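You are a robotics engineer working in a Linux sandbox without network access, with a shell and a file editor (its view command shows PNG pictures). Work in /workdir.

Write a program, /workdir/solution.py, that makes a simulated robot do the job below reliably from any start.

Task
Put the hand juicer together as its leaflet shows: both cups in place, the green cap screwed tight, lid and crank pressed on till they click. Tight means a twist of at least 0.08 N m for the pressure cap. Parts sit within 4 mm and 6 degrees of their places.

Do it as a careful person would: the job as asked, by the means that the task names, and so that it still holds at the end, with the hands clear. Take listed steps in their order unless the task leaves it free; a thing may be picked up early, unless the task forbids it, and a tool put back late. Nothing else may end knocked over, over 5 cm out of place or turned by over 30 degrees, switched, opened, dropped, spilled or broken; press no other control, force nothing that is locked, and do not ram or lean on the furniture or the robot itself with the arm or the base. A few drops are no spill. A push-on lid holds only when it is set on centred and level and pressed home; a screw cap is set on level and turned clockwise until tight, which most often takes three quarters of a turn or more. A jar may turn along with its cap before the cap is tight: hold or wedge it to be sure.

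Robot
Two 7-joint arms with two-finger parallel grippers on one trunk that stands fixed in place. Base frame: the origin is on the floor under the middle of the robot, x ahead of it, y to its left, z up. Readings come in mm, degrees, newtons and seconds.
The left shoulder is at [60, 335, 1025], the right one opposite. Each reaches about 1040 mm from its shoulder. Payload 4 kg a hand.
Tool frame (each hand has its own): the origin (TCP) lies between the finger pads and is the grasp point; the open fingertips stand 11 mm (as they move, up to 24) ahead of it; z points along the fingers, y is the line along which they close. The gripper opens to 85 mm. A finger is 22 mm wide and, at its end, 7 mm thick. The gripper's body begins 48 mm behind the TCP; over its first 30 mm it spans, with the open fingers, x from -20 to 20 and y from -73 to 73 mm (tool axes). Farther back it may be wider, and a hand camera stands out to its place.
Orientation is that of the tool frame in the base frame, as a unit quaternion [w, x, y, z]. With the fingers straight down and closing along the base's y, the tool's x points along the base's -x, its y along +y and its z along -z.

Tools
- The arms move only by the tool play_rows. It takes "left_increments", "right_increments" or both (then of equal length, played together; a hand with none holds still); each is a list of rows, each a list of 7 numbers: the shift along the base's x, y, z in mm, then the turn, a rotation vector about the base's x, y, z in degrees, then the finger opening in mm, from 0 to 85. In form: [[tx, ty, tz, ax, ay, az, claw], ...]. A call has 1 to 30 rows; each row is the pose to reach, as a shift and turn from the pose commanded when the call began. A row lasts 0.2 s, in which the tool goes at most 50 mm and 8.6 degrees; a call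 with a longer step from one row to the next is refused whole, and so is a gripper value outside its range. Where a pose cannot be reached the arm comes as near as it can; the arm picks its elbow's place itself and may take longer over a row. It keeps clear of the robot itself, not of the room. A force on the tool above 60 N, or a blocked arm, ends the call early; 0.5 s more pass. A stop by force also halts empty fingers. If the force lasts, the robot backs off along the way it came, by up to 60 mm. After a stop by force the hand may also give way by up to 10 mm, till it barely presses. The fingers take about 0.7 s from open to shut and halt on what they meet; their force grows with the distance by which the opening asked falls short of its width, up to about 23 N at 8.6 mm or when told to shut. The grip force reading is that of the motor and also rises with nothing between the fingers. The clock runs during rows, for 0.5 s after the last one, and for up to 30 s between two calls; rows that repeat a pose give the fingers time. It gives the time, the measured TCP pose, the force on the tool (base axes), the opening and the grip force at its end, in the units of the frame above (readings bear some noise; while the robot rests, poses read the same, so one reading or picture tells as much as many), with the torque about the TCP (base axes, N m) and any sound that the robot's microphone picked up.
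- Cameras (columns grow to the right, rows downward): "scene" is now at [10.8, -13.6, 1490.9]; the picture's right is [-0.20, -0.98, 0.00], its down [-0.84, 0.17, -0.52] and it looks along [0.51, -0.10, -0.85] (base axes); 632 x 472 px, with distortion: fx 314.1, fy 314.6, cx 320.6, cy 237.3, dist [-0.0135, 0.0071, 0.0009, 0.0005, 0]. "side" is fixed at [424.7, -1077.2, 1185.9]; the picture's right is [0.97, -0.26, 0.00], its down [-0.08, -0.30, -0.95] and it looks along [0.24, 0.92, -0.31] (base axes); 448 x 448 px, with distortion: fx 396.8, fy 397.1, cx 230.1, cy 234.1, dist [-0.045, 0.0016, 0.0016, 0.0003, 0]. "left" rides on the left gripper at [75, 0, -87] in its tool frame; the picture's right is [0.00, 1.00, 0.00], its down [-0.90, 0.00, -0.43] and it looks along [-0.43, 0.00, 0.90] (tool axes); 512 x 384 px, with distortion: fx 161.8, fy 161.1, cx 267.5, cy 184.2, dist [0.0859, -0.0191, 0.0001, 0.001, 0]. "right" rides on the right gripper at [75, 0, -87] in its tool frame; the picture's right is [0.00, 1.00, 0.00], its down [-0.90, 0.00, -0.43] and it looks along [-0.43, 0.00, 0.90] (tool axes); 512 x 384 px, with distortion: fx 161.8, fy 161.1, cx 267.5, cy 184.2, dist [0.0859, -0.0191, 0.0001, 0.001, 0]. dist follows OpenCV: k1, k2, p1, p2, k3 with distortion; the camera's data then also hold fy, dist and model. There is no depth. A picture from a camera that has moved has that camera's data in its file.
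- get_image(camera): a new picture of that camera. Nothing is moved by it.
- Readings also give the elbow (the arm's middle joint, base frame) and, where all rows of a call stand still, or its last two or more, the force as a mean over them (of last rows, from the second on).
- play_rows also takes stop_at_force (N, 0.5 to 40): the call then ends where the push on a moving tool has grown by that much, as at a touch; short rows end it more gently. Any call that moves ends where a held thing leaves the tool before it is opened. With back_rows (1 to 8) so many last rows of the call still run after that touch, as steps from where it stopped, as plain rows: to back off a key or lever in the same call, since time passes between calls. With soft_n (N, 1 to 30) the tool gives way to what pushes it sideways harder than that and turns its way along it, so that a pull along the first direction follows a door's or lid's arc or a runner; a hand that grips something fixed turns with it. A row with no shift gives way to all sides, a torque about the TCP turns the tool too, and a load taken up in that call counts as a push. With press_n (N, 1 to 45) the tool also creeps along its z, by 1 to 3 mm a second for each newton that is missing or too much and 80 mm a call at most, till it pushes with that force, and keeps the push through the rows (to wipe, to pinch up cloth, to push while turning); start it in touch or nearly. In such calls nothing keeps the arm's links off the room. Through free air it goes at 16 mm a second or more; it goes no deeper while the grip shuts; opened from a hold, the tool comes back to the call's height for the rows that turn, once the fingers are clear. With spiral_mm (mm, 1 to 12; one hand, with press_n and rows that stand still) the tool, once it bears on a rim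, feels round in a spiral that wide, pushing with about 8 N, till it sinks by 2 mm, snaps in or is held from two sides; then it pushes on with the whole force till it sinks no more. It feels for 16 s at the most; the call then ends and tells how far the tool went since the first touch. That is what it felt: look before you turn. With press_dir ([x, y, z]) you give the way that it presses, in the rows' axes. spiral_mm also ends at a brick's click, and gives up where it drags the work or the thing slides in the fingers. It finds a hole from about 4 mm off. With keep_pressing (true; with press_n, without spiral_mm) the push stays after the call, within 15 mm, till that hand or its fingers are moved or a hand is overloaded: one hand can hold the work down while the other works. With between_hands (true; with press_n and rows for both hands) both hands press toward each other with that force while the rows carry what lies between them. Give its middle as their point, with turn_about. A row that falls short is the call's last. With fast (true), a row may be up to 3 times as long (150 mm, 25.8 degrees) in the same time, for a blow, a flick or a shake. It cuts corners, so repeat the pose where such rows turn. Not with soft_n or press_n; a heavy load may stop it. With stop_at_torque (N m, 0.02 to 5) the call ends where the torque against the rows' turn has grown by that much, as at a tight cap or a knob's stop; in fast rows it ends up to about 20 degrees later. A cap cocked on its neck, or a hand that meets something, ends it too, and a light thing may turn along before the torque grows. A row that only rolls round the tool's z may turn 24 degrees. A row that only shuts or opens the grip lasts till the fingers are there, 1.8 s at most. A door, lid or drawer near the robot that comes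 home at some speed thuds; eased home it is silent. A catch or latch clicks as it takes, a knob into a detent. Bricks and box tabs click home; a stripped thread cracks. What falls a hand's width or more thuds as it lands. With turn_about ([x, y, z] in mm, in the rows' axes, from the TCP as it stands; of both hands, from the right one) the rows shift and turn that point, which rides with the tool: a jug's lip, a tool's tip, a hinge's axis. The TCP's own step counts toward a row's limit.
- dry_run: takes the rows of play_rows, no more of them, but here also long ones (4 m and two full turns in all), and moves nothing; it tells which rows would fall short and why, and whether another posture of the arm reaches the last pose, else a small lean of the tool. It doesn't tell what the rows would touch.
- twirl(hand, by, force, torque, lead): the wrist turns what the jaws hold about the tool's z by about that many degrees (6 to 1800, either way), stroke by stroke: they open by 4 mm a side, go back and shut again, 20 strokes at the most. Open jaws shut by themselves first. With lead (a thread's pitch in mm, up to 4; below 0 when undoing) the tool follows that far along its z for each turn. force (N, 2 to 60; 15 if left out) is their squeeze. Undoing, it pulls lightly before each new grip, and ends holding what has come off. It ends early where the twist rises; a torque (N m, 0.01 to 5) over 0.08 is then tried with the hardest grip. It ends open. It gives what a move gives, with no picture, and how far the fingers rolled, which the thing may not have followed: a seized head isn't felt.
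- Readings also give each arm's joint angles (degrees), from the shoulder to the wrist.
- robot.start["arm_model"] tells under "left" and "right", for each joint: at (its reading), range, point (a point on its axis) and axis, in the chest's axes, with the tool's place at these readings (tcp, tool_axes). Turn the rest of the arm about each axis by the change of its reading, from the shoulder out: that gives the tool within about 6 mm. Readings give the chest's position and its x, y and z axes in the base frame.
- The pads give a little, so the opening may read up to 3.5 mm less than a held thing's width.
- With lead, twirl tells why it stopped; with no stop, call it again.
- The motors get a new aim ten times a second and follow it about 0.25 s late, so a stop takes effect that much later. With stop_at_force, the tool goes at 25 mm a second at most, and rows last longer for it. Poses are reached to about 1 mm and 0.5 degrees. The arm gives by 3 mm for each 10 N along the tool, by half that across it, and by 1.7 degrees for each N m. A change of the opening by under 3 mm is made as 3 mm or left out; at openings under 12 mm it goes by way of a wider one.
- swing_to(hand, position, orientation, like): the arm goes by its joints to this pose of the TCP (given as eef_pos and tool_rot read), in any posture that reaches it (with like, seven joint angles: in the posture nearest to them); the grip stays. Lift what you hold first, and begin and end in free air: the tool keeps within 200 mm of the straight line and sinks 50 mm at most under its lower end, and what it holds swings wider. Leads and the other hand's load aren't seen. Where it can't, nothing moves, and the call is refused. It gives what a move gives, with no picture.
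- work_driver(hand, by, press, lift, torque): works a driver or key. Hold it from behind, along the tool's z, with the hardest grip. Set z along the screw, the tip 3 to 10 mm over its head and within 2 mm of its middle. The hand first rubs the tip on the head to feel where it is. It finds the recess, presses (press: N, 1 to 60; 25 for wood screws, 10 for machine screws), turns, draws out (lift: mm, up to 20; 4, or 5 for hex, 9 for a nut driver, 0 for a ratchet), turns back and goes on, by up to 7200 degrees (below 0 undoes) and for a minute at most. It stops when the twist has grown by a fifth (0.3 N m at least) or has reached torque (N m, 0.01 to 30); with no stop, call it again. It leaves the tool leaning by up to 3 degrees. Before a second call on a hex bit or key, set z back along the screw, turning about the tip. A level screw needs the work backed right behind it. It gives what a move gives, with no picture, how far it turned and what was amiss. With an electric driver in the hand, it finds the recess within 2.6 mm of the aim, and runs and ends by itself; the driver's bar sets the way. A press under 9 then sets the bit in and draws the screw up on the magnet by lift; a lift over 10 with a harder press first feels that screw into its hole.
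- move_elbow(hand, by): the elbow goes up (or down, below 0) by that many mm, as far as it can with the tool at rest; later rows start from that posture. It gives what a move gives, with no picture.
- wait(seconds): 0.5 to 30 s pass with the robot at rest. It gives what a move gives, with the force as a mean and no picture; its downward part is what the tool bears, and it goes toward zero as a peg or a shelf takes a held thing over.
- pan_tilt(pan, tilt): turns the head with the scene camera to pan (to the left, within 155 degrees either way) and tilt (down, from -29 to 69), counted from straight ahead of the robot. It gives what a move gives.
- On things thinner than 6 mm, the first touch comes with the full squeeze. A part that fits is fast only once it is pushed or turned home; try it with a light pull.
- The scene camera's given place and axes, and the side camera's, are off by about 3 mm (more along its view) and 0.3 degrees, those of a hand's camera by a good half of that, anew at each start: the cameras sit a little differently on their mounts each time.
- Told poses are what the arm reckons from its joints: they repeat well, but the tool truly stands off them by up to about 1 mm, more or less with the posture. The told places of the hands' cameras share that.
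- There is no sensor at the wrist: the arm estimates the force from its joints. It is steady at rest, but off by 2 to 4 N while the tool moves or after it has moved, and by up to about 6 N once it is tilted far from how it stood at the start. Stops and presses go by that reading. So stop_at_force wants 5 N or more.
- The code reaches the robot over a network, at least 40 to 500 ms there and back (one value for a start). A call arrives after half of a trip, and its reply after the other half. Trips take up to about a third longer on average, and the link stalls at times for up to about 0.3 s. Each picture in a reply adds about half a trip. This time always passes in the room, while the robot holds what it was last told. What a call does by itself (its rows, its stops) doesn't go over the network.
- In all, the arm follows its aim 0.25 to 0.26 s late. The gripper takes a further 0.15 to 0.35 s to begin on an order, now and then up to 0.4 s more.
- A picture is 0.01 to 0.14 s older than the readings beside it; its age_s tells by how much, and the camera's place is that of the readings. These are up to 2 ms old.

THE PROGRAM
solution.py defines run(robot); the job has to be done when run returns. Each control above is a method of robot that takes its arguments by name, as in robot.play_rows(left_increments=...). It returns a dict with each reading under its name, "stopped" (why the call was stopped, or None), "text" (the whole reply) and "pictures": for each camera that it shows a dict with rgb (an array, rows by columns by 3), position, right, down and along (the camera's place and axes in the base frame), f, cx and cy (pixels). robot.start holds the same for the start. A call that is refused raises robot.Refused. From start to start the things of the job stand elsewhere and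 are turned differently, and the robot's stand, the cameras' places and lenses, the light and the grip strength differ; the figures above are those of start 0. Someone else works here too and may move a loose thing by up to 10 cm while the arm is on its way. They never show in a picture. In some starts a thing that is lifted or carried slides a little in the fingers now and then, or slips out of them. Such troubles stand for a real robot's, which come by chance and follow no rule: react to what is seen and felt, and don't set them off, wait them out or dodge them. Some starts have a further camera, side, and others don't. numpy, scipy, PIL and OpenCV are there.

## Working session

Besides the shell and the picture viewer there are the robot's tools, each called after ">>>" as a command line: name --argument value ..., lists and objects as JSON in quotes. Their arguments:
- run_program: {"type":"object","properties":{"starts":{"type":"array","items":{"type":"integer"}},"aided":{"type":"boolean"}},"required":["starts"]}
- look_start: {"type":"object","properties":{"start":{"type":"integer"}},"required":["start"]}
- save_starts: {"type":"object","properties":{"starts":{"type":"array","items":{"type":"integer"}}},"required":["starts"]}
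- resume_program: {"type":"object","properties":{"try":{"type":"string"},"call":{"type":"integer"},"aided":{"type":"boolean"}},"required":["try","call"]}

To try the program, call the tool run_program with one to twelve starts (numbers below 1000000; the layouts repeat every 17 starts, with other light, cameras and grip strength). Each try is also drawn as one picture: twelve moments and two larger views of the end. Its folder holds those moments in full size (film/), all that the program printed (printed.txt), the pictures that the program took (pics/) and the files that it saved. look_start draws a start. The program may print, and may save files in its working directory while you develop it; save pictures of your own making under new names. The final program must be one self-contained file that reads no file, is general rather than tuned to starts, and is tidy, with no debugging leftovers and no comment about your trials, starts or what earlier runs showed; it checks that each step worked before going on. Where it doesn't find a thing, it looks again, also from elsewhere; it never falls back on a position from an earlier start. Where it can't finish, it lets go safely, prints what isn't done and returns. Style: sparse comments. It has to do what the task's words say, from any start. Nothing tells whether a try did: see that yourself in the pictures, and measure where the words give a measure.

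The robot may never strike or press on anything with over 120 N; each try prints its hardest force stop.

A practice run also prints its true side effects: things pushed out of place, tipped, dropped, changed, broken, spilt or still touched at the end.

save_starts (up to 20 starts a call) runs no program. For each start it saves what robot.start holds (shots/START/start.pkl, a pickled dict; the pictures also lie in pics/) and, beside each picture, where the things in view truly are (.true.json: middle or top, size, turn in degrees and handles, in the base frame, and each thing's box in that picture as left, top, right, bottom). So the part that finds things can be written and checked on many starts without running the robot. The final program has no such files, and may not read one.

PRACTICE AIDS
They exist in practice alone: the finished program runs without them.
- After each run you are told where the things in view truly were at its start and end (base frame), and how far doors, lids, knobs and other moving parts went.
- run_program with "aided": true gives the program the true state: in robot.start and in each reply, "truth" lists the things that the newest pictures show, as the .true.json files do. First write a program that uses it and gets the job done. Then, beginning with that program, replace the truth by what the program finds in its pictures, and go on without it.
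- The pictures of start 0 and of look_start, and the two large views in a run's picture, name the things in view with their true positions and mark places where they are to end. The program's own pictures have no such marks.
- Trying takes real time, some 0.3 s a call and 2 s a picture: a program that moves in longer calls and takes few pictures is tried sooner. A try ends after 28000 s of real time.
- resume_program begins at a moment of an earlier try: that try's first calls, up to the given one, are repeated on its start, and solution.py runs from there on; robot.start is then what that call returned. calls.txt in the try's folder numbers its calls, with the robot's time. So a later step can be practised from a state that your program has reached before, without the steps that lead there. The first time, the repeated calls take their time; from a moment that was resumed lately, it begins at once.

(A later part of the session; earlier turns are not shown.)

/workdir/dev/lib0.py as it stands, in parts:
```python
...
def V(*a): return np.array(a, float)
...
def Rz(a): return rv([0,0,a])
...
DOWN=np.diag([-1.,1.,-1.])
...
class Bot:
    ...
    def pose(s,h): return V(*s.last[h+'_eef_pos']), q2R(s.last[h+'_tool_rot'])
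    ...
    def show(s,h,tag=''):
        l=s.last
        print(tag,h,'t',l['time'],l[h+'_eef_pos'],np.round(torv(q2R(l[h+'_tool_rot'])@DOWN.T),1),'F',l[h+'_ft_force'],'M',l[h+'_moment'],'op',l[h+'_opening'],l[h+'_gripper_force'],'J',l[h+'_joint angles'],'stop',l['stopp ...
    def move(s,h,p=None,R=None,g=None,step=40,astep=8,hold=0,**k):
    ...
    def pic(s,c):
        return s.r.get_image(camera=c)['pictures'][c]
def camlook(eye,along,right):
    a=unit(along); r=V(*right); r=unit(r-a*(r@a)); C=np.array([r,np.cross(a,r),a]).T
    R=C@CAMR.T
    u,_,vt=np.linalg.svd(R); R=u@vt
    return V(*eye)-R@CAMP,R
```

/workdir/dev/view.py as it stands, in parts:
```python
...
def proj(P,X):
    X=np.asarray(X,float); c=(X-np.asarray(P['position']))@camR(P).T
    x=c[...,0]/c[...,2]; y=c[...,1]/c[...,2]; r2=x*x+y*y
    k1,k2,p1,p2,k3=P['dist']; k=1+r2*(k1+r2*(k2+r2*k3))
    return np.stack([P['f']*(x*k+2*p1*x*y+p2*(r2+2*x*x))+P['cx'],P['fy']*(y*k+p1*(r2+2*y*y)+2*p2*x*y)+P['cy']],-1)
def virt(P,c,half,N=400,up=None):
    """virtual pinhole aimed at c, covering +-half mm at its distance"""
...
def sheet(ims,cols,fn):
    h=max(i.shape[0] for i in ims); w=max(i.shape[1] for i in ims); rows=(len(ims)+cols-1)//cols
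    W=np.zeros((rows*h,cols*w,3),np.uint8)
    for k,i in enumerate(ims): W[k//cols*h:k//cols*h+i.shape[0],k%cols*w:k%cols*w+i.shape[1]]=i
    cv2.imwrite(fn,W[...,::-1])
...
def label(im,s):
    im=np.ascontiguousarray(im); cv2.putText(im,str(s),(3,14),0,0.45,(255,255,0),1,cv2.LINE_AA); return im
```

View /workdir/pics/a.png

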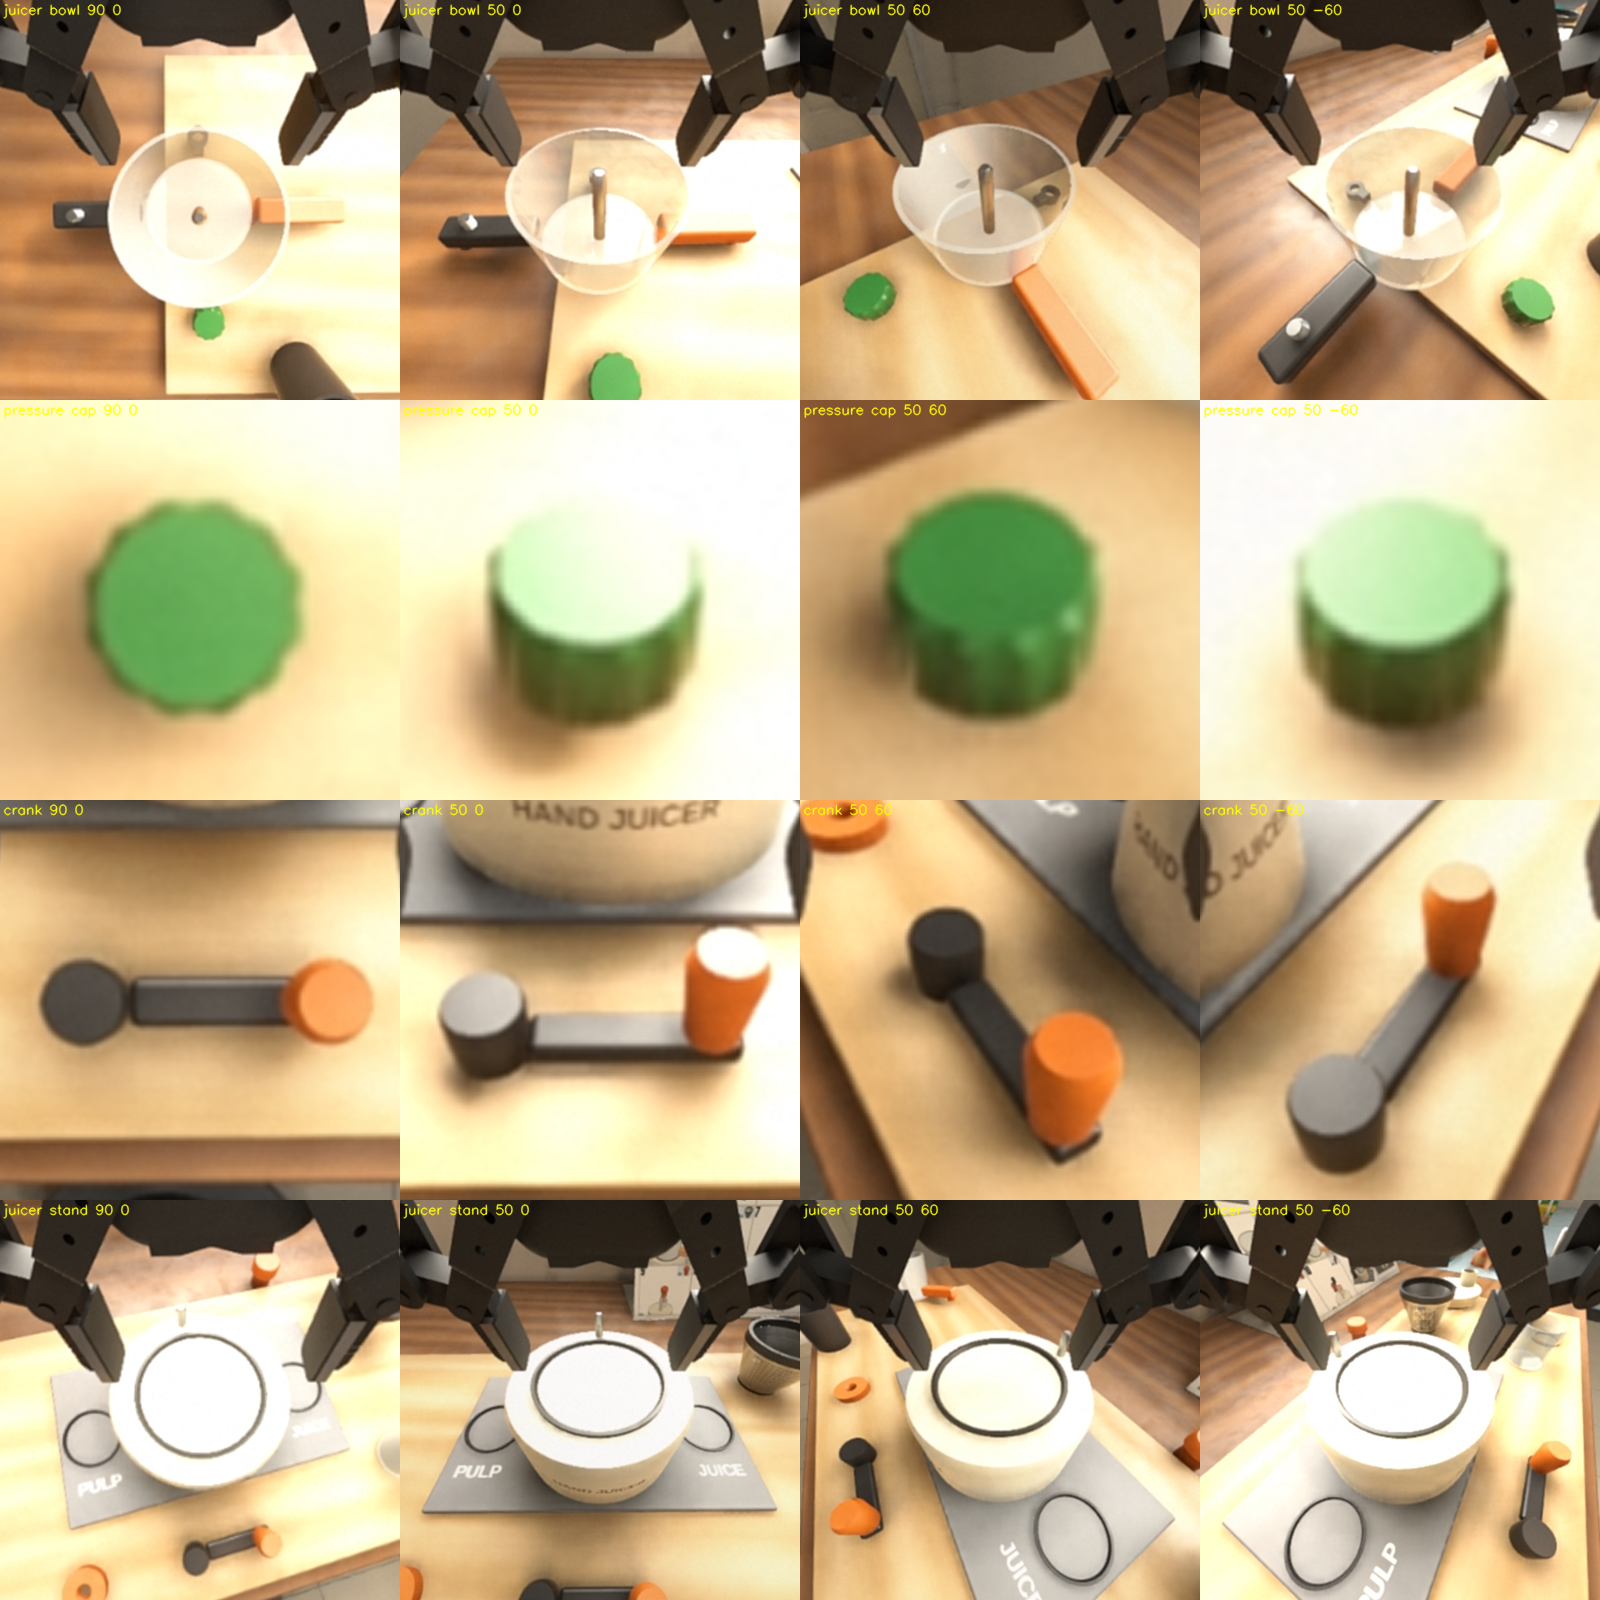

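```bash
cd /workdir; python3 -c "
import sys; sys.path.insert(0,'dev')
from view import *
T,log=pickle.load(open('runs/003_start9/log.pkl','rb'))
ims=[]
for n,el,az,P in log:
    if n not in('juicer bowl','crank','juicer stand','pressure cap') and az in(0,60):
        ims.append(label(virt(P,T[n]['centre'],max(T[n]['size'])*.72,300)['rgb'],f'{n} {el} {az}'))
sheet(ims,6,'pics/a.png')
"; python3 -m pip list 2>/dev/null | head -30; python3 --version; python3 -c "
import pkgutil; print([m.name for m in pkgutil.iter_modules() if 'site-packages' in str(m.module_finder)])"
```

```text
Python 3.13.15
['OpenGL', 'PIL', 'absl', 'etils', 'fsspec', 'glfw', 'importlib_resources', 'mujoco', 'numpy', 'scipy', 'typing_extensions', 'zipp']
```

View /workdir/pics/a.png

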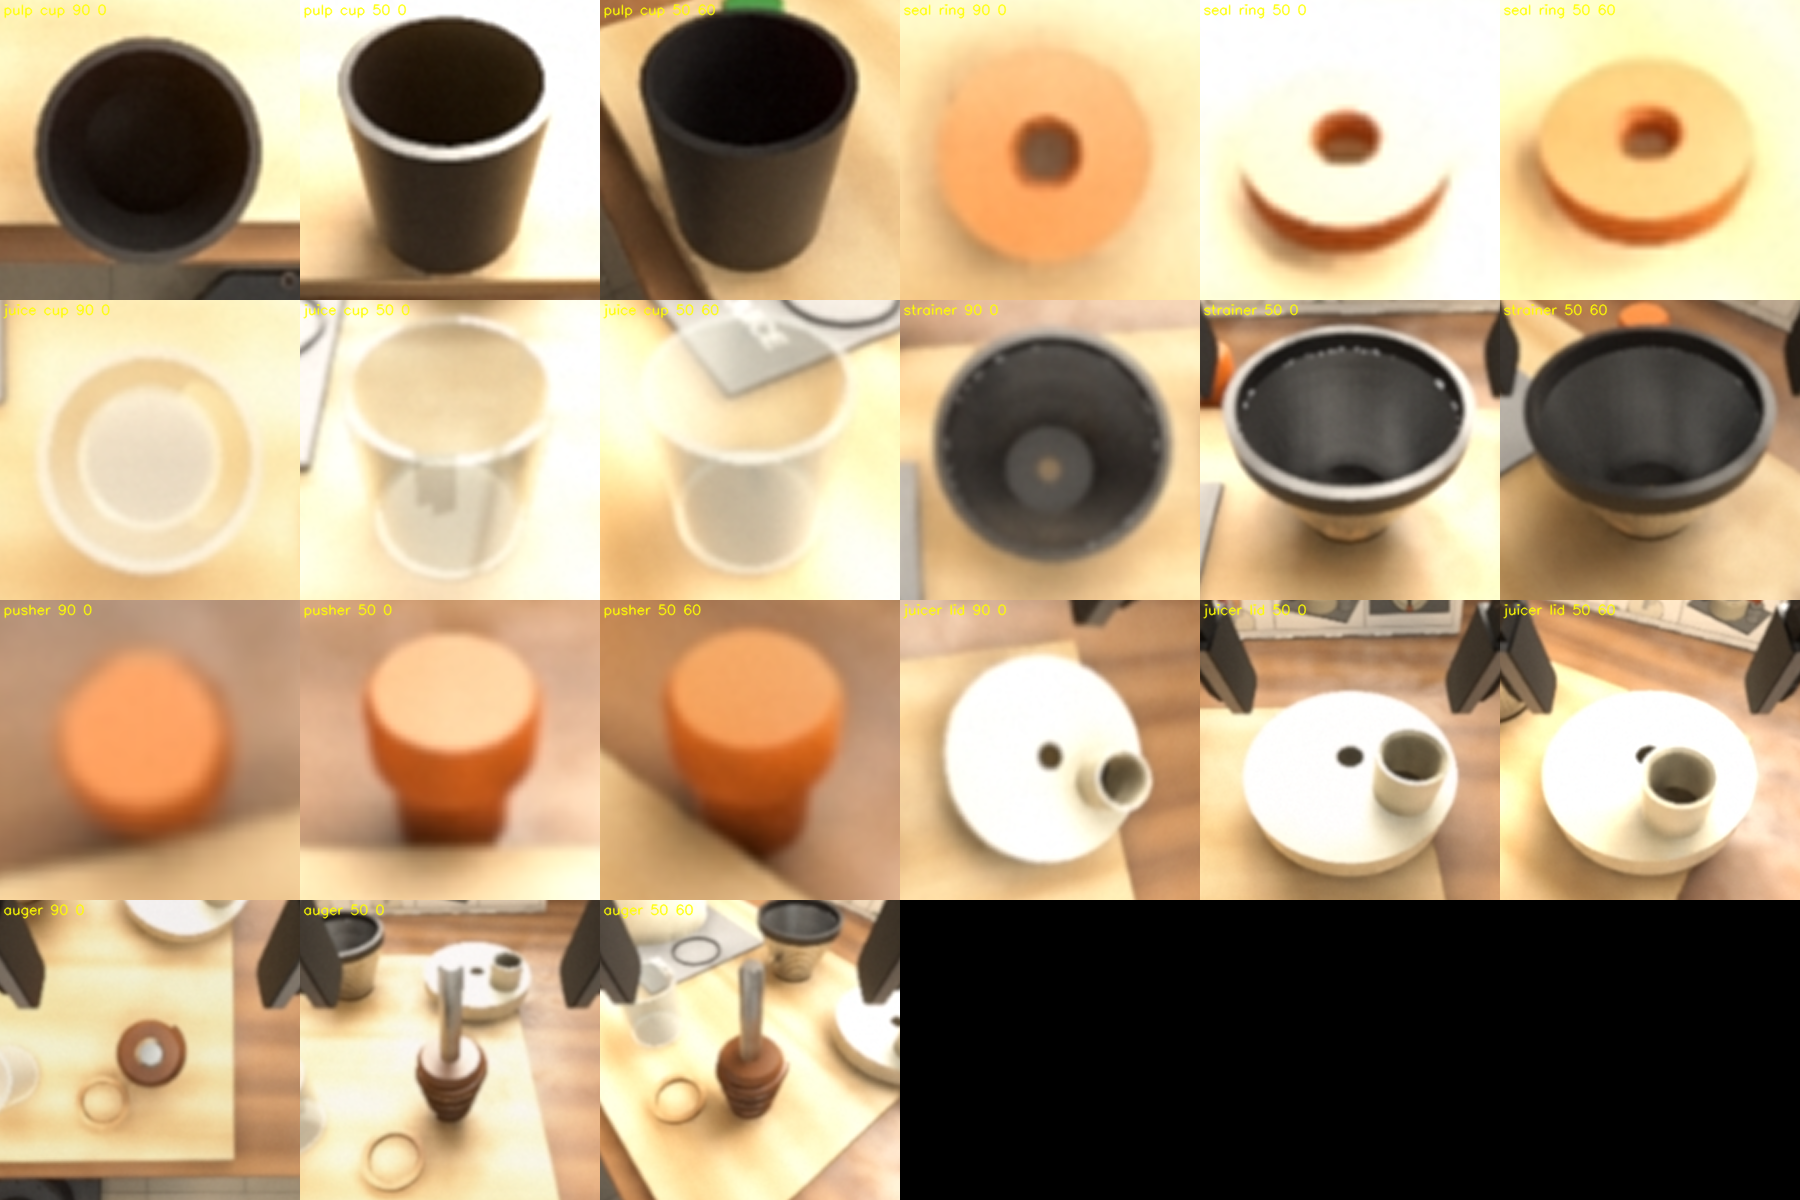

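```bash
cd /workdir; cat > dev/e3.py <<'E'
def tipz(o): return 11+np.sqrt(57.15**2-(o/2-4.9)**2)-43
def run(robot):
    b=Bot(robot)
    def truth():
        tr=b.last['truth']; tr=tr['things'] if isinstance(tr,dict) else tr
        return {t['name']:t for t in tr}
    T=truth()
    log=[]
    def job(h,name,p,yaw,g0,rad):
        o='left' if h=='right' else 'right'; sg=1 if h=='left' else -1
        R=Rz(yaw)@DOWN
        p0,R0=b.pose(h)
        b.move(h,[p[0],p[1],1060],R,g=g0); b.move(h,p+V(0,0,60),R); b.move(h,p,R,step=15); b.move(h,p,R,g=0,hold=4); b.show(h,name)
        pg,Rg=b.pose(h); log.append((name,'grip',b.pic(h),pg,Rg,b.last[h+'_opening']))
        c=V(*T[name]['centre']); rel=Rg.T@(c-pg)
        b.move(h,[p[0],p[1],1060],R,step=25)
        S=V(600,sg*30,1080)
        b.move(h,S-R@rel,R,hold=2); b.show(h,name)
        log.append((name,'own',b.pic(h),*b.pose(h),b.last[h+'_opening']))
        for el in (0,-40):
            al=Rz(sg*40)@V(np.cos(np.radians(el)),0,-np.sin(np.radians(el)))
            q,Q=camlook(S-al*(135+rad),al,Rz(sg*40)@V(0,1,0))
            b.move(o,q,Q,hold=1); log.append((name,el,b.pic(o),*b.pose(h),b.last[h+'_opening']))
        b.move(o,[400,-sg*300,1100],DOWN)
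        b.move(h,[p[0],p[1],1060],R); b.move(h,p+V(0,0,30),R); b.move(h,p+V(0,0,1),R,step=10); b.move(h,p+V(0,0,1),R,g=g0,hold=3); b.move(h,[p[0],p[1],1060],R)
        b.move(h,[400,sg*300,1100],DOWN)
    C=lambda n,z,dx=0,dy=0: V(T[n]['centre'][0]+dx,T[n]['centre'][1]+dy,T[n]['foot_top_z'][0]+z)
    b.move('right',[400,-300,1100])
    job('left','pressure cap',C('pressure cap',8+24),0,50,15)
    job('left','seal ring',C('seal ring',2+23),0,60,20)
    job('left','crank',C('crank',12+24,0,33),90,45,50)
    job('left','juicer bowl',C('juicer bowl',60+24,-12-54),90,30,128)
    job('right','auger',C('auger',118+24),0,40,28)
    job('right','strainer',C('strainer',62+24,0,44),0,30,46)
    job('right','pusher',C('pusher',30+24),0,55,17)
    y=np.radians(T['juicer lid']['yaw']+90)
    job('right','juicer lid',C('juicer lid',32+24,37*np.cos(y),37*np.sin(y)),-37,60,60)
    job('right','juice cup',C('juice cup',45+20),0,80,30)
    pickle.dump((T,log),open('log.pkl','wb'))
E
cat dev/lib0.py dev/e3.py > solution.py
```

```text
(no output)
```

>>> run_program --starts '[9]' --aided true

```text
start 9: the program ran to its end; ended at 365 s after 172 calls; force stops 0; side effects: none; picture: runs/004_start9/film.png
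truly, at the start (base frame, mm): juicer stand middle [588.0, -52.0, 804.0], turned -90.0 degrees; juice cup middle [485.0, -260.0, 784.0], turned 165.0 degrees; juicer bowl middle [590.0, 324.0, 792.0], turned -89.0 degrees; seal ring middle [447.0, 94.0, 756.0], turned -26.0 degrees; auger middle [504.0, -386.0, 823.0], turned 139.0 degrees; strainer middle [664.0, -272.0, 788.0], turned -90.0 degrees; pulp cup middle [428.0, 230.0, 784.0], turned 58.0 degrees; pusher middle [747.0, -182.0, 761.0], turned 111.0 degrees; juicer lid middle [662.0, -416.0, 779.0], turned 143.0 degrees; crank middle [448.0, -46.0, 773.0], turned 0.0 degrees; pressure cap middle [479.0, 315.0, 761.0], turned 62.0 degrees; juicer board middle [568.0, -52.0, 748.0], turned -90.0 degrees
truly, at the end (base frame, mm): juicer stand middle [588.0, -52.0, 804.0], turned -90.0 degrees; juice cup middle [485.0, -260.0, 784.0], turned 164.0 degrees; juicer bowl middle [588.0, 324.0, 792.0], turned -88.0 degrees; seal ring middle [447.0, 94.0, 756.0], turned -27.0 degrees; auger middle [504.0, -385.0, 823.0], turned 138.0 degrees; strainer middle [663.0, -272.0, 788.0], turned -89.0 degrees; pulp cup middle [428.0, 230.0, 784.0], turned 58.0 degrees; pusher middle [747.0, -183.0, 761.0], turned 110.0 degrees; juicer lid middle [660.0, -417.0, 779.0], turned 142.0 degrees; crank middle [447.0, -46.0, 773.0], turned -1.0 degrees; pressure cap middle [478.0, 315.0, 761.0], turned 54.0 degrees; juicer board middle [568.0, -52.0, 748.0], turned -90.0 degrees
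 36.9 33.5 J [25.4, 53.2, -30.4, 14.4, 26.3, 114.2, 146.8] stop None
crank left t 91.7 [447.6, -13.1, 787.9] [ 0.  -0.4 90.3] F [-0.7, -0.6, 1.9] M [0.14, -0.12, 0.03] op 26.8 34.1 J [39.0, 45.2, -4.2, 90.6, 4.6, 44.3, 44.5] stop None
crank left t 97.6 [600.1, 62.5, 1095.0] [-0.3 -0.1 90.2] F [1.0, 0.9, 0.7] M [-0.14, 0.06, 0.13] op 26.8 34.1 J [25.2, 45.1, -3.9, 29.8, 2.9, 104.8, 62.7] stop None
juicer bowl left t 133.0 [524.6, 324.2, 838.3] [-0.5 -0.8 90. ] F [1.2, 0.3, 1.2] M [-0.11, -0.39, -0.05] op 5.1 32.0 J [-7.1, 35.4, -11.7, 100.3, 10.0, 44.4, 80.5] stop None
juicer bowl left t 139.2 [535.7, 30.2, 1126.4] [-0.3  0.3 90.3] F [-0.6, 1.4, -0.5] M [-0.16, 0.01, 0.05] op 4.4 30.9 J [26.3, 38.6, -16.9, 37.7, 10.6, 104.5, 52.8] stop None
auger right t 173.4 [504.4, -385.9, 893.9] [ 0.   0.  -0.2] F [-0.6, -0.2, 4.1] M [0.01, -0.04, 0.11] op 13.7 33.7 J [32.9, 41.5, 65.7, 100.9, 138.5, -65.8, 45.7] stop None
auger right t 179.7 [590.4, -70.2, 1140.4] [0.2 0.1 0. ] F [-1.9, -0.3, -0.2] M [0.04, -0.35, -0.08] op 13.7 33.7 J [31.0, 47.4, 32.6, 17.4, 153.2, -117.5, -20.7] stop None
strainer right t 213.5 [664.6, -227.4, 839.7] [ 0.3 -0.2 -0.1] F [-0.8, 1.4, 2.6] M [-0.1, -0.27, 0.0] op 5.1 31.8 J [29.9, 57.4, 47.1, 65.6, 139.3, -72.4, 14.5] stop None
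strainer right t 219.3 [623.4, -70.2, 1106.1] [0.2 0.  0. ] F [-0.4, -1.4, -0.6] M [0.27, -0.17, -0.1] op 5.1 31.7 J [27.7, 53.5, 34.0, 10.3, 149.2, -117.7, -21.4] stop None
pusher right t 249.0 [746.6, -182.0, 794.4] [ 0.3 -0.1 -0.1] F [-1.1, 0.2, 2.0] M [-0.04, -0.27, -0.04] op 33.6 33.2 J [22.9, 72.9, 47.5, 33.7, 134.6, -83.4, 1.3] stop None
pusher right t 256.7 [598.7, -30.8, 1112.5] [0.2 0.2 0. ] F [-0.1, 0.3, 0.9] M [-0.13, 0.05, 0.03] op 33.6 33.9 J [29.3, 53.8, 6.7, 7.8, 173.6, -118.5, -28.4] stop None
juicer lid right t 291.2 [639.7, -444.9, 808.7] [  0.3   0.1 -36.8] F [-1.3, -0.2, 1.0] M [0.06, -0.26, 0.01] op 32.5 33.0 J [13.6, 60.3, 54.7, 73.1, 130.9, -70.6, 5.7] stop None
juicer lid right t 298.2 [577.4, -58.4, 1109.3] [  0.2  -0.1 -36.9] F [-1.2, -0.2, 0.0] M [-0.07, -0.16, -0.05] op 32.5 33.3 J [44.0, 46.4, 60.3, 35.3, 137.6, -110.7, -48.4] stop None
juice cup right t 330.6 [485.3, -260.0, 817.8] [ 0.1  0.  -0.1] F [-3.4, -0.7, 4.6] M [0.1, -0.45, 0.03] op 56.8 33.4 J [40.5, 41.2, 47.7, 108.7, 139.3, -48.7, 28.5] stop None
juice cup right t 339.7 [599.9, -30.2, 1113.2] [ 0.2 -0.3  0.2] F [-0.7, -1.9, 0.5] M [0.22, -0.14, -0.12] op 56.8 33.2 J [29.5, 53.0, 5.9, 9.4, 174.7, -117.2, -28.2] stop None
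```

```bash
cd /workdir; head -5 runs/004_start9/printed.txt | cut -c1-200; python3 -c "
import sys; sys.path.insert(0,'dev')
from view import *
T,log=pickle.load(open('runs/004_start9/log.pkl','rb'))
ims=[]
for n,k,P,p,R,o in log:
    if k=='grip': rel=R.T@(V(*T[n]['centre'])-p)
    if k in(0,-40):
        ims.append(label(virt(P,p+R@rel,max(T[n]['size'])*.65+6,330,up=V(0,0,1))['rgb'],f'{n} {k}'))
sheet(ims,6,'pics/a.png')
"
```

```text
pressure cap left t 10.0 [478.9, 315.5, 784.2] [ 0.  -0.2  0. ] F [-1.5, -0.1, 1.1] M [0.13, -0.29, 0.15] op 29.6 34.0 J [-11.4, 38.9, -19.2, 110.8, 22.0, 33.6, 157.7] stop None
pressure cap left t 17.0 [599.9, 30.4, 1102.7] [0.1 0.1 0. ] F [0.6, -0.2, 0.9] M [0.07, 0.23, 0.06] op 29.3 33.2 J [26.1, 52.9, -24.8, 14.0, 21.6, 114.4, 147.5] stop None
seal ring left t 51.3 [447.0, 94.5, 777.8] [ 0.2 -0.6 -0.1] F [-0.8, 1.2, 3.4] M [-0.02, -0.03, 0.04] op 36.9 33.8 J [14.9, 43.6, -25.3, 104.3, 29.1, 38.4, 122.8] stop None
seal ring left t 57.8 [600.5, 30.6, 1101.5] [ 0.   0.  -0.1] F [1.3, 0.4, 0.9] M [-0.08, 0.25, 0.06] op 36.9 33.5 J [25.4, 53.2, -30.4, 14.4, 26.3, 114.2, 146.8] stop None
crank left t 91.7 [447.6, -13.1, 787.9] [ 0.  -0.4 90.3] F [-0.7, -0.6, 1.9] M [0.14, -0.12, 0.03] op 26.8 34.1 J [39.0, 45.2, -4.2, 90.6, 4.6, 44.3, 44.5] stop None
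```

View /workdir/pics/a.png

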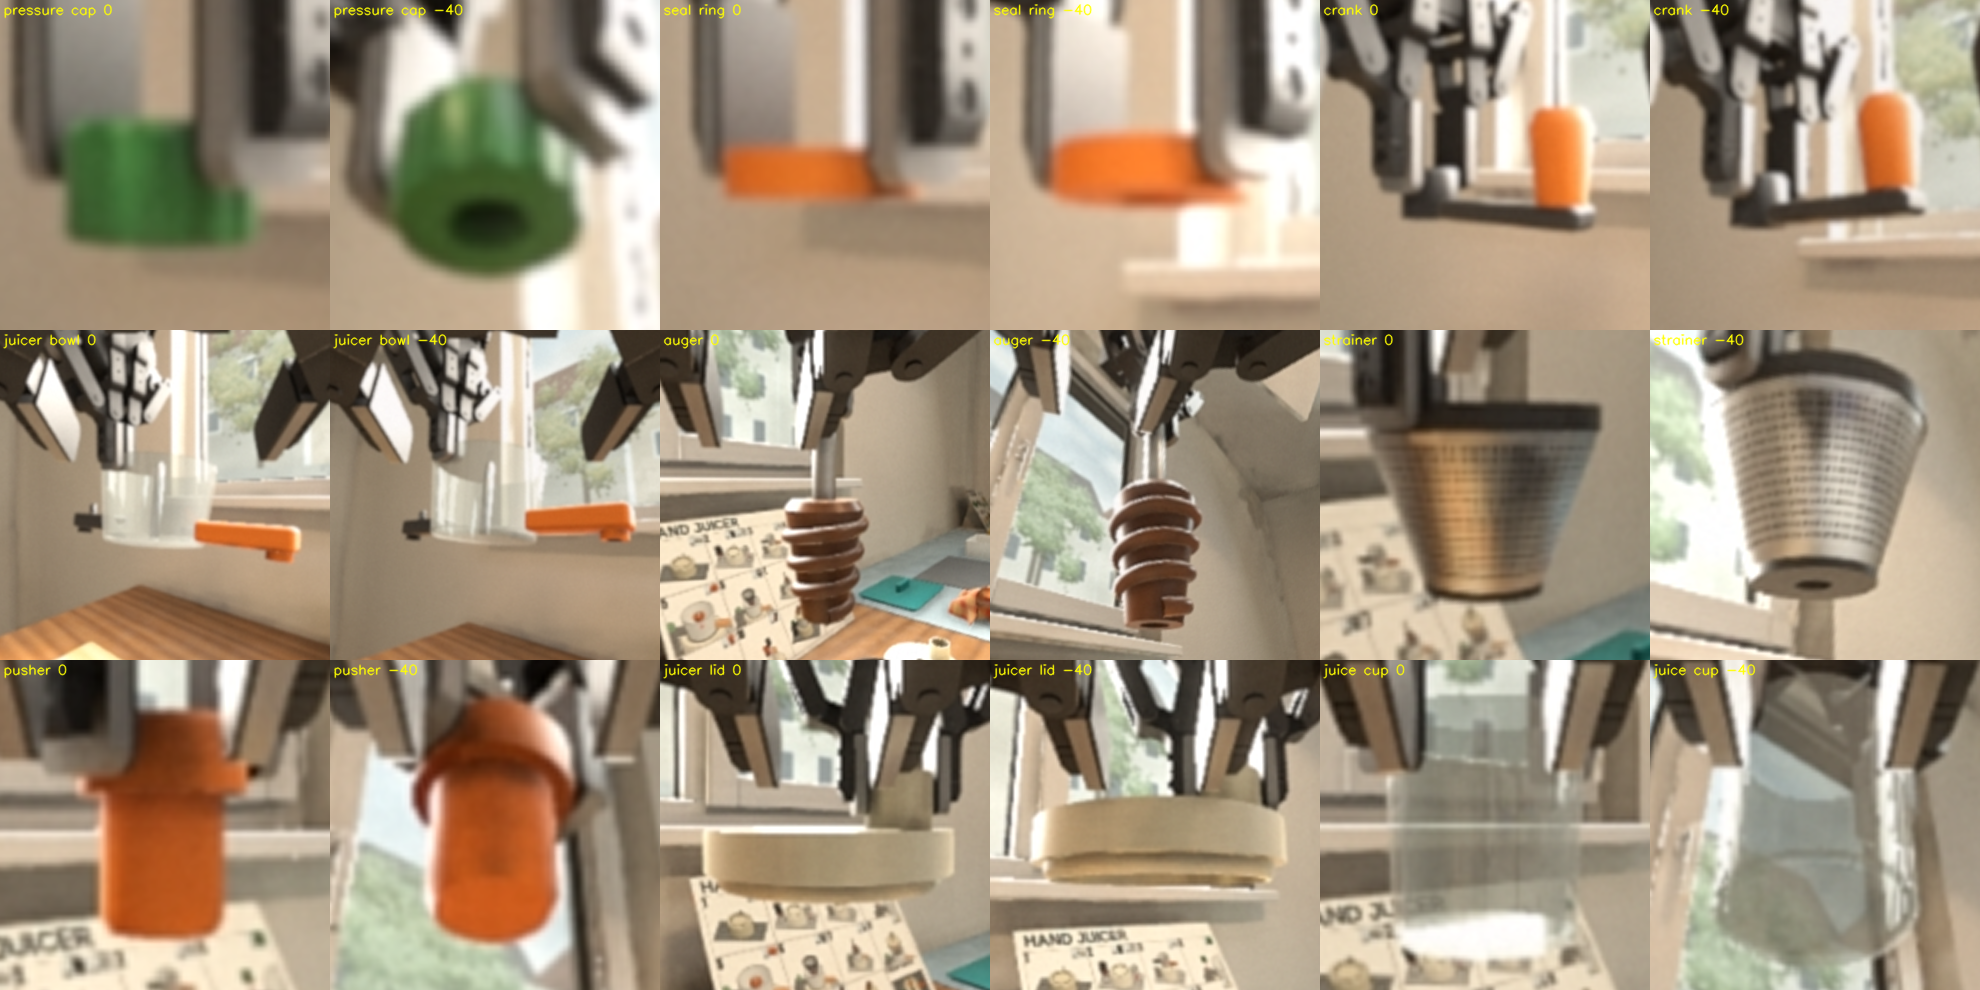

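```bash
cd /workdir
cat > dev/a_geom.py <<'E'
"""Assembles the hand juicer: finds each part by fitting its shape to the pictures, then plans, grips, seats and checks it."""
import itertools

import cv2
import numpy as np
from scipy.spatial.transform import Rotation

UP = np.array([0.0, 0.0, 1.0])
HANDS = ("left", "right")


# ---------------------------------------------------------------- geometry

def vec(*a):
    return np.array(a, float)


def norm(v):
    return np.linalg.norm(v, axis=-1)


def unit(v):
    v = np.asarray(v, float)
    return v / np.maximum(norm(v), 1e-9)[..., None]


def turn(degrees):
    return Rotation.from_rotvec(np.radians(degrees)).as_matrix()


def turn_of(R):
    return np.degrees(Rotation.from_matrix(R).as_rotvec())


def frame(p=(0, 0, 0), R=None):
    T = np.eye(4)
    T[:3, 3] = p
    if R is not None:
        T[:3, :3] = R
    return T


def shift(x=0.0, y=0.0, z=0.0):
    return frame((x, y, z))


def spin(axis, degrees):
    c, s = np.cos(np.radians(degrees)), np.sin(np.radians(degrees))
    i, j = (axis + 1) % 3, (axis + 2) % 3
    T = np.eye(4)
    T[i, i], T[i, j], T[j, i], T[j, j] = c, -s, s, c
    return T


def rx(a):
    return spin(0, a)


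def ry(a):
    return spin(1, a)


def rz(a):
    return spin(2, a)


def inv(T):
    return frame(-T[:3, :3].T @ T[:3, 3], T[:3, :3].T)


def apply(T, points):
    return np.asarray(points, float) @ T[:3, :3].T + T[:3, 3]


def nudged(T, step, pivot=(0, 0, 0)):
    """T shifted by step[:3] and turned by step[3:] about its own point pivot, both in the outer axes."""
    R = turn(step[3:]) @ T[:3, :3]
    return frame(apply(T, pivot) + step[:3] - R @ np.asarray(pivot, float), R)


def angle(a, b):
    return np.degrees(np.arccos(np.clip(np.sum(unit(a) * unit(b), -1), -1, 1)))


def heading(v):
    return np.degrees(np.arctan2(v[1], v[0]))


def wrap(a):
    return (a + 180.0) % 360.0 - 180.0


def apart(A, B):
    return norm(A[:3, 3] - B[:3, 3]), norm(turn_of(A[:3, :3] @ B[:3, :3].T))


def blend(A, B, t):
    return nudged(A, t * np.r_[B[:3, 3] - A[:3, 3], turn_of(B[:3, :3] @ A[:3, :3].T)])


# ---------------------------------------------------------------- shapes

class Round:
    """A solid of revolution. The profile runs counter-clockwise in (r, z); rims index its visible circles."""

    def __init__(self, profile, rims=(), sides=(), at=(0, 0), clear=False, colour=None):
        self.profile = np.array(profile, float)
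        self.ends = np.roll(self.profile, -1, 0)
        self.at = vec(*at, 0)
        self.rims, self.sides, self.clear, self.colour = rims, sides, clear, colour
        along = unit(self.ends - self.profile)
        self.normals = np.c_[along[:, 1], -along[:, 0]]
        self.real = (self.profile[:, 0] + self.ends[:, 0]) > 0

    def ring(self, r, z, normal, gap):
        n = max(6, int(2 * np.pi * r / gap))
        a = (np.arange(n) + 0.5) * 2 * np.pi / n
        radial = np.c_[np.cos(a), np.sin(a), 0 * a]
        return self.at + radial * r + UP * z, np.cross(UP, radial), radial * normal[0] + UP * normal[1]

    def creases(self, gap):
        return [self.ring(*self.profile[i], unit(self.normals[i] + self.normals[i - 1]), gap) for i in self.rims]

    def limbs(self, eye, gap):
        e, found = eye - self.at, []
        for i in self.sides:
            (r0, z0), (r1, z1), (nr, nz) = self.profile[i], self.ends[i], self.normals[i]
            c = (nr * r0 + nz * (z0 - e[2])) / (nr * np.hypot(e[0], e[1]) + 1e-9)
            if abs(c) < 0.97:
                n = max(1, int(np.hypot(r1 - r0, z1 - z0) / gap))
                t = ((np.arange(n) + 0.5) / n)[:, None]
                for a in np.arctan2(e[1], e[0]) + np.arccos(c) * vec(1, -1):
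                    radial = vec(np.cos(a), np.sin(a), 0)
                    along = radial * (r1 - r0) + UP * (z1 - z0)
                    found.append((self.at + radial * r0 + UP * z0 + t * along, np.tile(unit(along), (n, 1)),
                                  np.tile(radial * nr + UP * nz, (n, 1))))
        return found

    def skin(self, gap):
        found = []
        for a, b, normal in zip(self.profile[self.real], self.ends[self.real], self.normals[self.real]):
            n = max(1, int(round(norm(b - a) / gap)))
            found += [self.ring(*(a + (b - a) * (k + 0.5) / n), normal, gap)[::2] for k in range(n)]
        return found

    def hides(self, points, eye):
        p, d = points - self.at, eye - points
        a, b = self.profile[self.real], self.ends[self.real]
        dz = np.where(np.abs(b[:, 1] - a[:, 1]) < 0.01, 0.01, b[:, 1] - a[:, 1])
        slope = (b[:, 0] - a[:, 0]) / dz
        r, rate = a[:, 0] + slope * (p[:, 2:] - a[:, 1]), slope * d[:, 2:]
        A = (d[:, :2] ** 2).sum(1)[:, None] - rate ** 2 + 1e-9
        B = (p[:, :2] * d[:, :2]).sum(1)[:, None] - r * rate
        disc = B * B - A * ((p[:, :2] ** 2).sum(1)[:, None] - r * r)
        root, hit = np.sqrt(np.maximum(disc, 0)), False
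        for t in ((-B + root) / A, (-B - root) / A):
            u = (p[:, 2:] + t * d[:, 2:] - a[:, 1]) / dz
            hit = hit | ((disc > 0) & (t > 0) & (t < 1) & (u >= 0) & (u <= 1))
        return hit.any(1)

    def distance(self, points):
        p = points - self.at
        r, z = np.hypot(p[:, 0], p[:, 1]), p[:, 2]
        best, inside = np.full(len(p), np.inf), np.zeros(len(p), bool)
        for (r0, z0), (r1, z1) in zip(self.profile[self.real], self.ends[self.real]):
            dr, dz = r1 - r0, z1 - z0
            t = np.clip(((r - r0) * dr + (z - z0) * dz) / (dr * dr + dz * dz), 0, 1)
            best = np.minimum(best, (r - r0 - t * dr) ** 2 + (z - z0 - t * dz) ** 2)
            if dz:
                inside ^= ((z0 > z) != (z1 > z)) & (r < r0 + (z - z0) * dr / dz)
        return np.sqrt(best) * np.where(inside, -1, 1)


def rod(r, z0, z1, at=(0, 0), rims=(1, 2), colour=None):
    return Round([(0, z0), (r, z0), (r, z1), (0, z1)], rims, (1,), at, colour=colour)


def tube(inner, outer, z0, z1, at=(0, 0), rims=(1, 2, 3), sides=(1,), clear=False, colour=None):
    return Round([(inner, z0), (outer, z0), (outer, z1), (inner, z1)], rims, sides, at, clear, colour)


class Block:
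    clear = False

    def __init__(self, low, high, drawn=True, colour=None):
        self.middle, self.half = (vec(*high) + low) / 2, (vec(*high) - low) / 2
        self.drawn, self.colour = drawn, colour

    def creases(self, gap):
        return []

    def limbs(self, eye, gap):
        found, axes, e = [], np.eye(3), eye - self.middle
        for k, si, sj in itertools.product(range(3 * self.drawn), (-1, 1), (-1, 1)):
            i, j = (k + 1) % 3, (k + 2) % 3
            if (si * e[i] > self.half[i]) != (sj * e[j] > self.half[j]):
                n, out = max(1, int(2 * self.half[k] / gap)), axes[i] * si + axes[j] * sj
                t = ((np.arange(n) + 0.5) * 2 / n - 1)[:, None]
                found.append((self.middle + (out + t * axes[k]) * self.half, np.tile(axes[k], (n, 1)),
                              np.tile(out * 0.7, (n, 1))))
        return found

    def skin(self, gap):
        found, counts = [], np.maximum(1, np.round(2 * self.half / gap)).astype(int)
        for k, s in itertools.product(range(3), (-1, 1)):
            ticks = [[s] if i == k else (np.arange(n) + 0.5) * 2 / n - 1 for i, n in enumerate(counts)]
            p = self.middle + np.array(list(itertools.product(*ticks))) * self.half
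            found.append((p, np.tile(np.eye(3)[k] * s, (len(p), 1))))
        return found

    def hides(self, points, eye):
        d = eye - points + 1e-9
        t0, t1 = (self.middle - self.half - points) / d, (self.middle + self.half - points) / d
        return np.maximum(np.minimum(t0, t1).max(1), 0) < np.minimum(np.maximum(t0, t1).min(1), 1)

    def distance(self, points):
        q = np.abs(points - self.middle) - self.half
        return norm(np.maximum(q, 0)) + np.minimum(q.max(1), 0)


class Shape:
    """A part in its own frame: the origin at its foot, z up its axis."""

    def __init__(self, *solids, gap=3.0, keyed=False):
        self.solids, self.gap, self.keyed = solids, gap, keyed
        patches = [(p, n, s.colour) for s in solids for p, n in s.skin(max(gap * 1.5, 4))]
        self.skin = np.vstack([p for p, _, _ in patches])
        self.normals = np.vstack([n for _, n, _ in patches])
        self.colours = np.array([c or "" for p, _, c in patches for _ in p])
        self.middle = (self.skin.min(0) + self.skin.max(0)) / 2
        self.radius = norm(self.skin - self.middle).max() + 2
        self.creases = [c for s in solids for c in s.creases(gap)]
        self.hull = np.vstack([self.skin] + [c[0] for c in self.creases])

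    def hides(self, points, eye):
        hit = np.zeros(len(points), bool)
        for solid in self.solids:
            if not solid.clear:
                hit |= solid.hides(points, eye)
        return hit

    def edges(self, eye):
        """Points, tangents and outward normals of the edges seen from eye."""
        found = self.creases + [e for s in self.solids for e in s.limbs(eye, self.gap)]
        p, tangent, out = (np.vstack(x) for x in zip(*found))
        seen = ~self.hides(p + 0.4 * out, eye) & (p[:, 2] > -0.1)
        return p[seen], tangent[seen], out[seen]

    def distance(self, points):
        return np.min([s.distance(points) for s in self.solids], 0)
E
cat > dev/dims.py <<'E'
import sys; sys.path.insert(0,'/workdir/dev')
from a_geom import *
D0={
'stand':(dict(mx=155,my=85,mh=4,R=80,H=84,ri=56,ro=60,rh=3,px=70,pr=3.5,ph=104,cx=118,ci=30,co=33,ch=3),
 lambda d:Shape(Block((-d['mx'],-d['my'],0),(d['mx'],d['my'],d['mh'])),rod(d['R'],d['mh'],d['H']),tube(d['ri'],d['ro'],d['H'],d['H']+d['rh'],rims=(0,1,2,3),sides=()),rod(d['pr'],d['H'],d['ph'],(0,d['px']),rims=(2,)),
   *[tube(d['ci'],d['co'],d['mh'],d['mh']+d['ch'],(s*d['cx'],0),rims=(0,1,2,3),sides=()) for s in(1,-1)],gap=5)),
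'cap':(dict(R=14.6,H=18),lambda d:Shape(rod(d['R'],0,d['H']),gap=2)),
'seal':(dict(R=20,H=9,r=6.5),lambda d:Shape(tube(d['r'],d['R'],0,d['H']),gap=2)),
'pulp':(dict(R=28.5,H=64,r=26,Rb=28.5),lambda d:Shape(Round([(0,0),(d['Rb'],0),(d['R'],d['H']),(d['r'],d['H']),(d['r'],3),(0,3)],(1,2,3),(1,)))),
'juice':(dict(R=28.5,H=64,r=26,Rb=28.5),lambda d:Shape(Round([(0,0),(d['Rb'],0),(d['R'],d['H']),(d['r'],d['H']),(d['r'],3),(0,3)],(1,2,3),(1,),clear=True))),
'pusher':(dict(r=12,h=28,R=16.7,h2=33,R2=15,H=43),lambda d:Shape(Round([(0,0),(d['r'],0),(d['r'],d['h']),(d['R'],d['h']),(d['R'],d['h2']),(d['R2'],d['H']),(0,d['H'])],(1,3,5),(1,3,4)),gap=2)),
'strainer':(dict(rb=21,hb=4,rc=44,hc=63,R=46,H=72,ri=41.5,hole=6.5,rf=19),lambda d:Shape(Round([(d['hole'],0),(d['rb'],0),(d['rb'],d['hb']),(d['rc'],d['hc']),(d['R'],d['hc']),(d['R'],d['H']),(d['ri'],d['H']),(d['ri'],d['hc']),(d['rf'],d['hb']),(d['hole'],d['hb'])],(0,1,4,5,6,8,9),(2,4)))),
'lid':(dict(rl=51,hl=6,R=59,h=24,hole=8,cy=36,cr=16.2,ci=13,H=54),lambda d:Shape(Round([(d['hole'],0),(d['rl'],0),(d['rl'],d['hl']),(d['R'],d['hl']),(d['R'],d['h']),(d['hole'],d['h'])],(1,3,4,5),(1,3)),tube(d['ci'],d['cr'],d['h'],d['H'],(0,d['cy'])))),
'auger':(dict(rb=14,r1=25,h1=66,r2=20,h2=76,rs=6.5,H=142),lambda d:Shape(Round([(0,0),(d['rb'],0),(d['r1'],d['h1']),(d['r2'],d['h2']),(0,d['h2'])],(1,3),(1,2)),rod(d['rs'],d['h2'],d['H']))),
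'crank':(dict(R=13.3,H=22,w=7,a0=1,a1=9,L=76,ky=68,k0=9,k1=11.5,kh=36,k2=9.5,K=42),lambda d:Shape(rod(d['R'],0,d['H']),Block((-d['w'],-d['L'],d['a0']),(d['w'],-10,d['a1'])),Round([(0,d['a1']),(d['k0'],d['a1']),(d['k1'],d['kh']),(d['k2'],d['K']),(0,d['K'])],(1,3),(1,2),(0,-d['ky'])),gap=2)),
'bowl':(dict(Rb=54,R=55,H=80,ri=52,pr=5,ph=68,ox=128,ow=11,o0=8,o1=24,bx=128,bw=13,b0=8,b1=24,sx=100,sr=4.5,sh=36,ey=70,eo=9,ei=5,e0=0,e1=6),
  lambda d:Shape(Round([(0,0),(d['Rb'],0),(d['R'],d['H']),(d['ri'],d['H']),(d['ri'],3),(0,3)],(1,2,3),(1,),clear=True),rod(d['pr'],3,d['ph'],rims=(2,)),Block((54,-d['ow'],d['o0']),(d['ox'],d['ow'],d['o1'])),Block((-d['bx'],-d['bw'],d['b0']),(-54,d['bw'],d['b1'])),rod(d['sr'],d['b1'],d['sh'],(-d['sx'],0)),tube(d['ei'],d['eo'],d['e0'],d['e1'],(0,d['ey'])))),
}
NAME={'stand':'juicer stand','cap':'pressure cap','seal':'seal ring','pulp':'pulp cup','juice':'juice cup','pusher':'pusher','strainer':'strainer','lid':'juicer lid','auger':'auger','crank':'crank','bowl':'juicer bowl'}
OFF={'crank':(0,-33,0),'bowl':(0,12,0)}
def truepose(k,t):
    return frame((t['centre'][0],t['centre'][1],t['foot_top_z'][0]))@rz(t['yaw'])@frame(-vec(*OFF.get(k,(0,0,0))))
E
cat > dev/ov.py <<'E'
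from view import virt,proj,sheet,label,loadpic
from a_geom import *
def overlay(P,shape,T,half=None,N=400,c=None,up=None,col=(0,255,255),more=()):
    c=apply(T,shape.middle) if c is None else c
    Q=virt(P,c,half or shape.radius*1.1,N,up); im=Q['rgb'].copy()
    for (sh,TT,cc) in ((shape,T,col),)+tuple(more):
        p,_,_=sh.edges(apply(inv(TT),P['position']))
        for u in proj(Q,apply(TT,p)):
            if abs(u).max()<5000: cv2.circle(im,(int(u[0]*16),int(u[1]*16)),14,cc,-1,cv2.LINE_AA,4)
    return im
E
python3 -c "
import sys; sys.path.insert(0,'dev')
from dims import *; from ov import *; import pickle
T,log=pickle.load(open('runs/003_start9/log.pkl','rb'))
ims=[]
for k in ('stand','bowl','crank'):
    sh=D0[k][1](D0[k][0])
    for n,el,az,P in log:
        if n==NAME[k] and az in (0,60): ims.append(overlay(P,sh,truepose(k,T[n]),sh.radius*(.8 if k!='crank' else 1),520))
sheet(ims,3,'pics/a.png')
"
```

```text
(no output)
```

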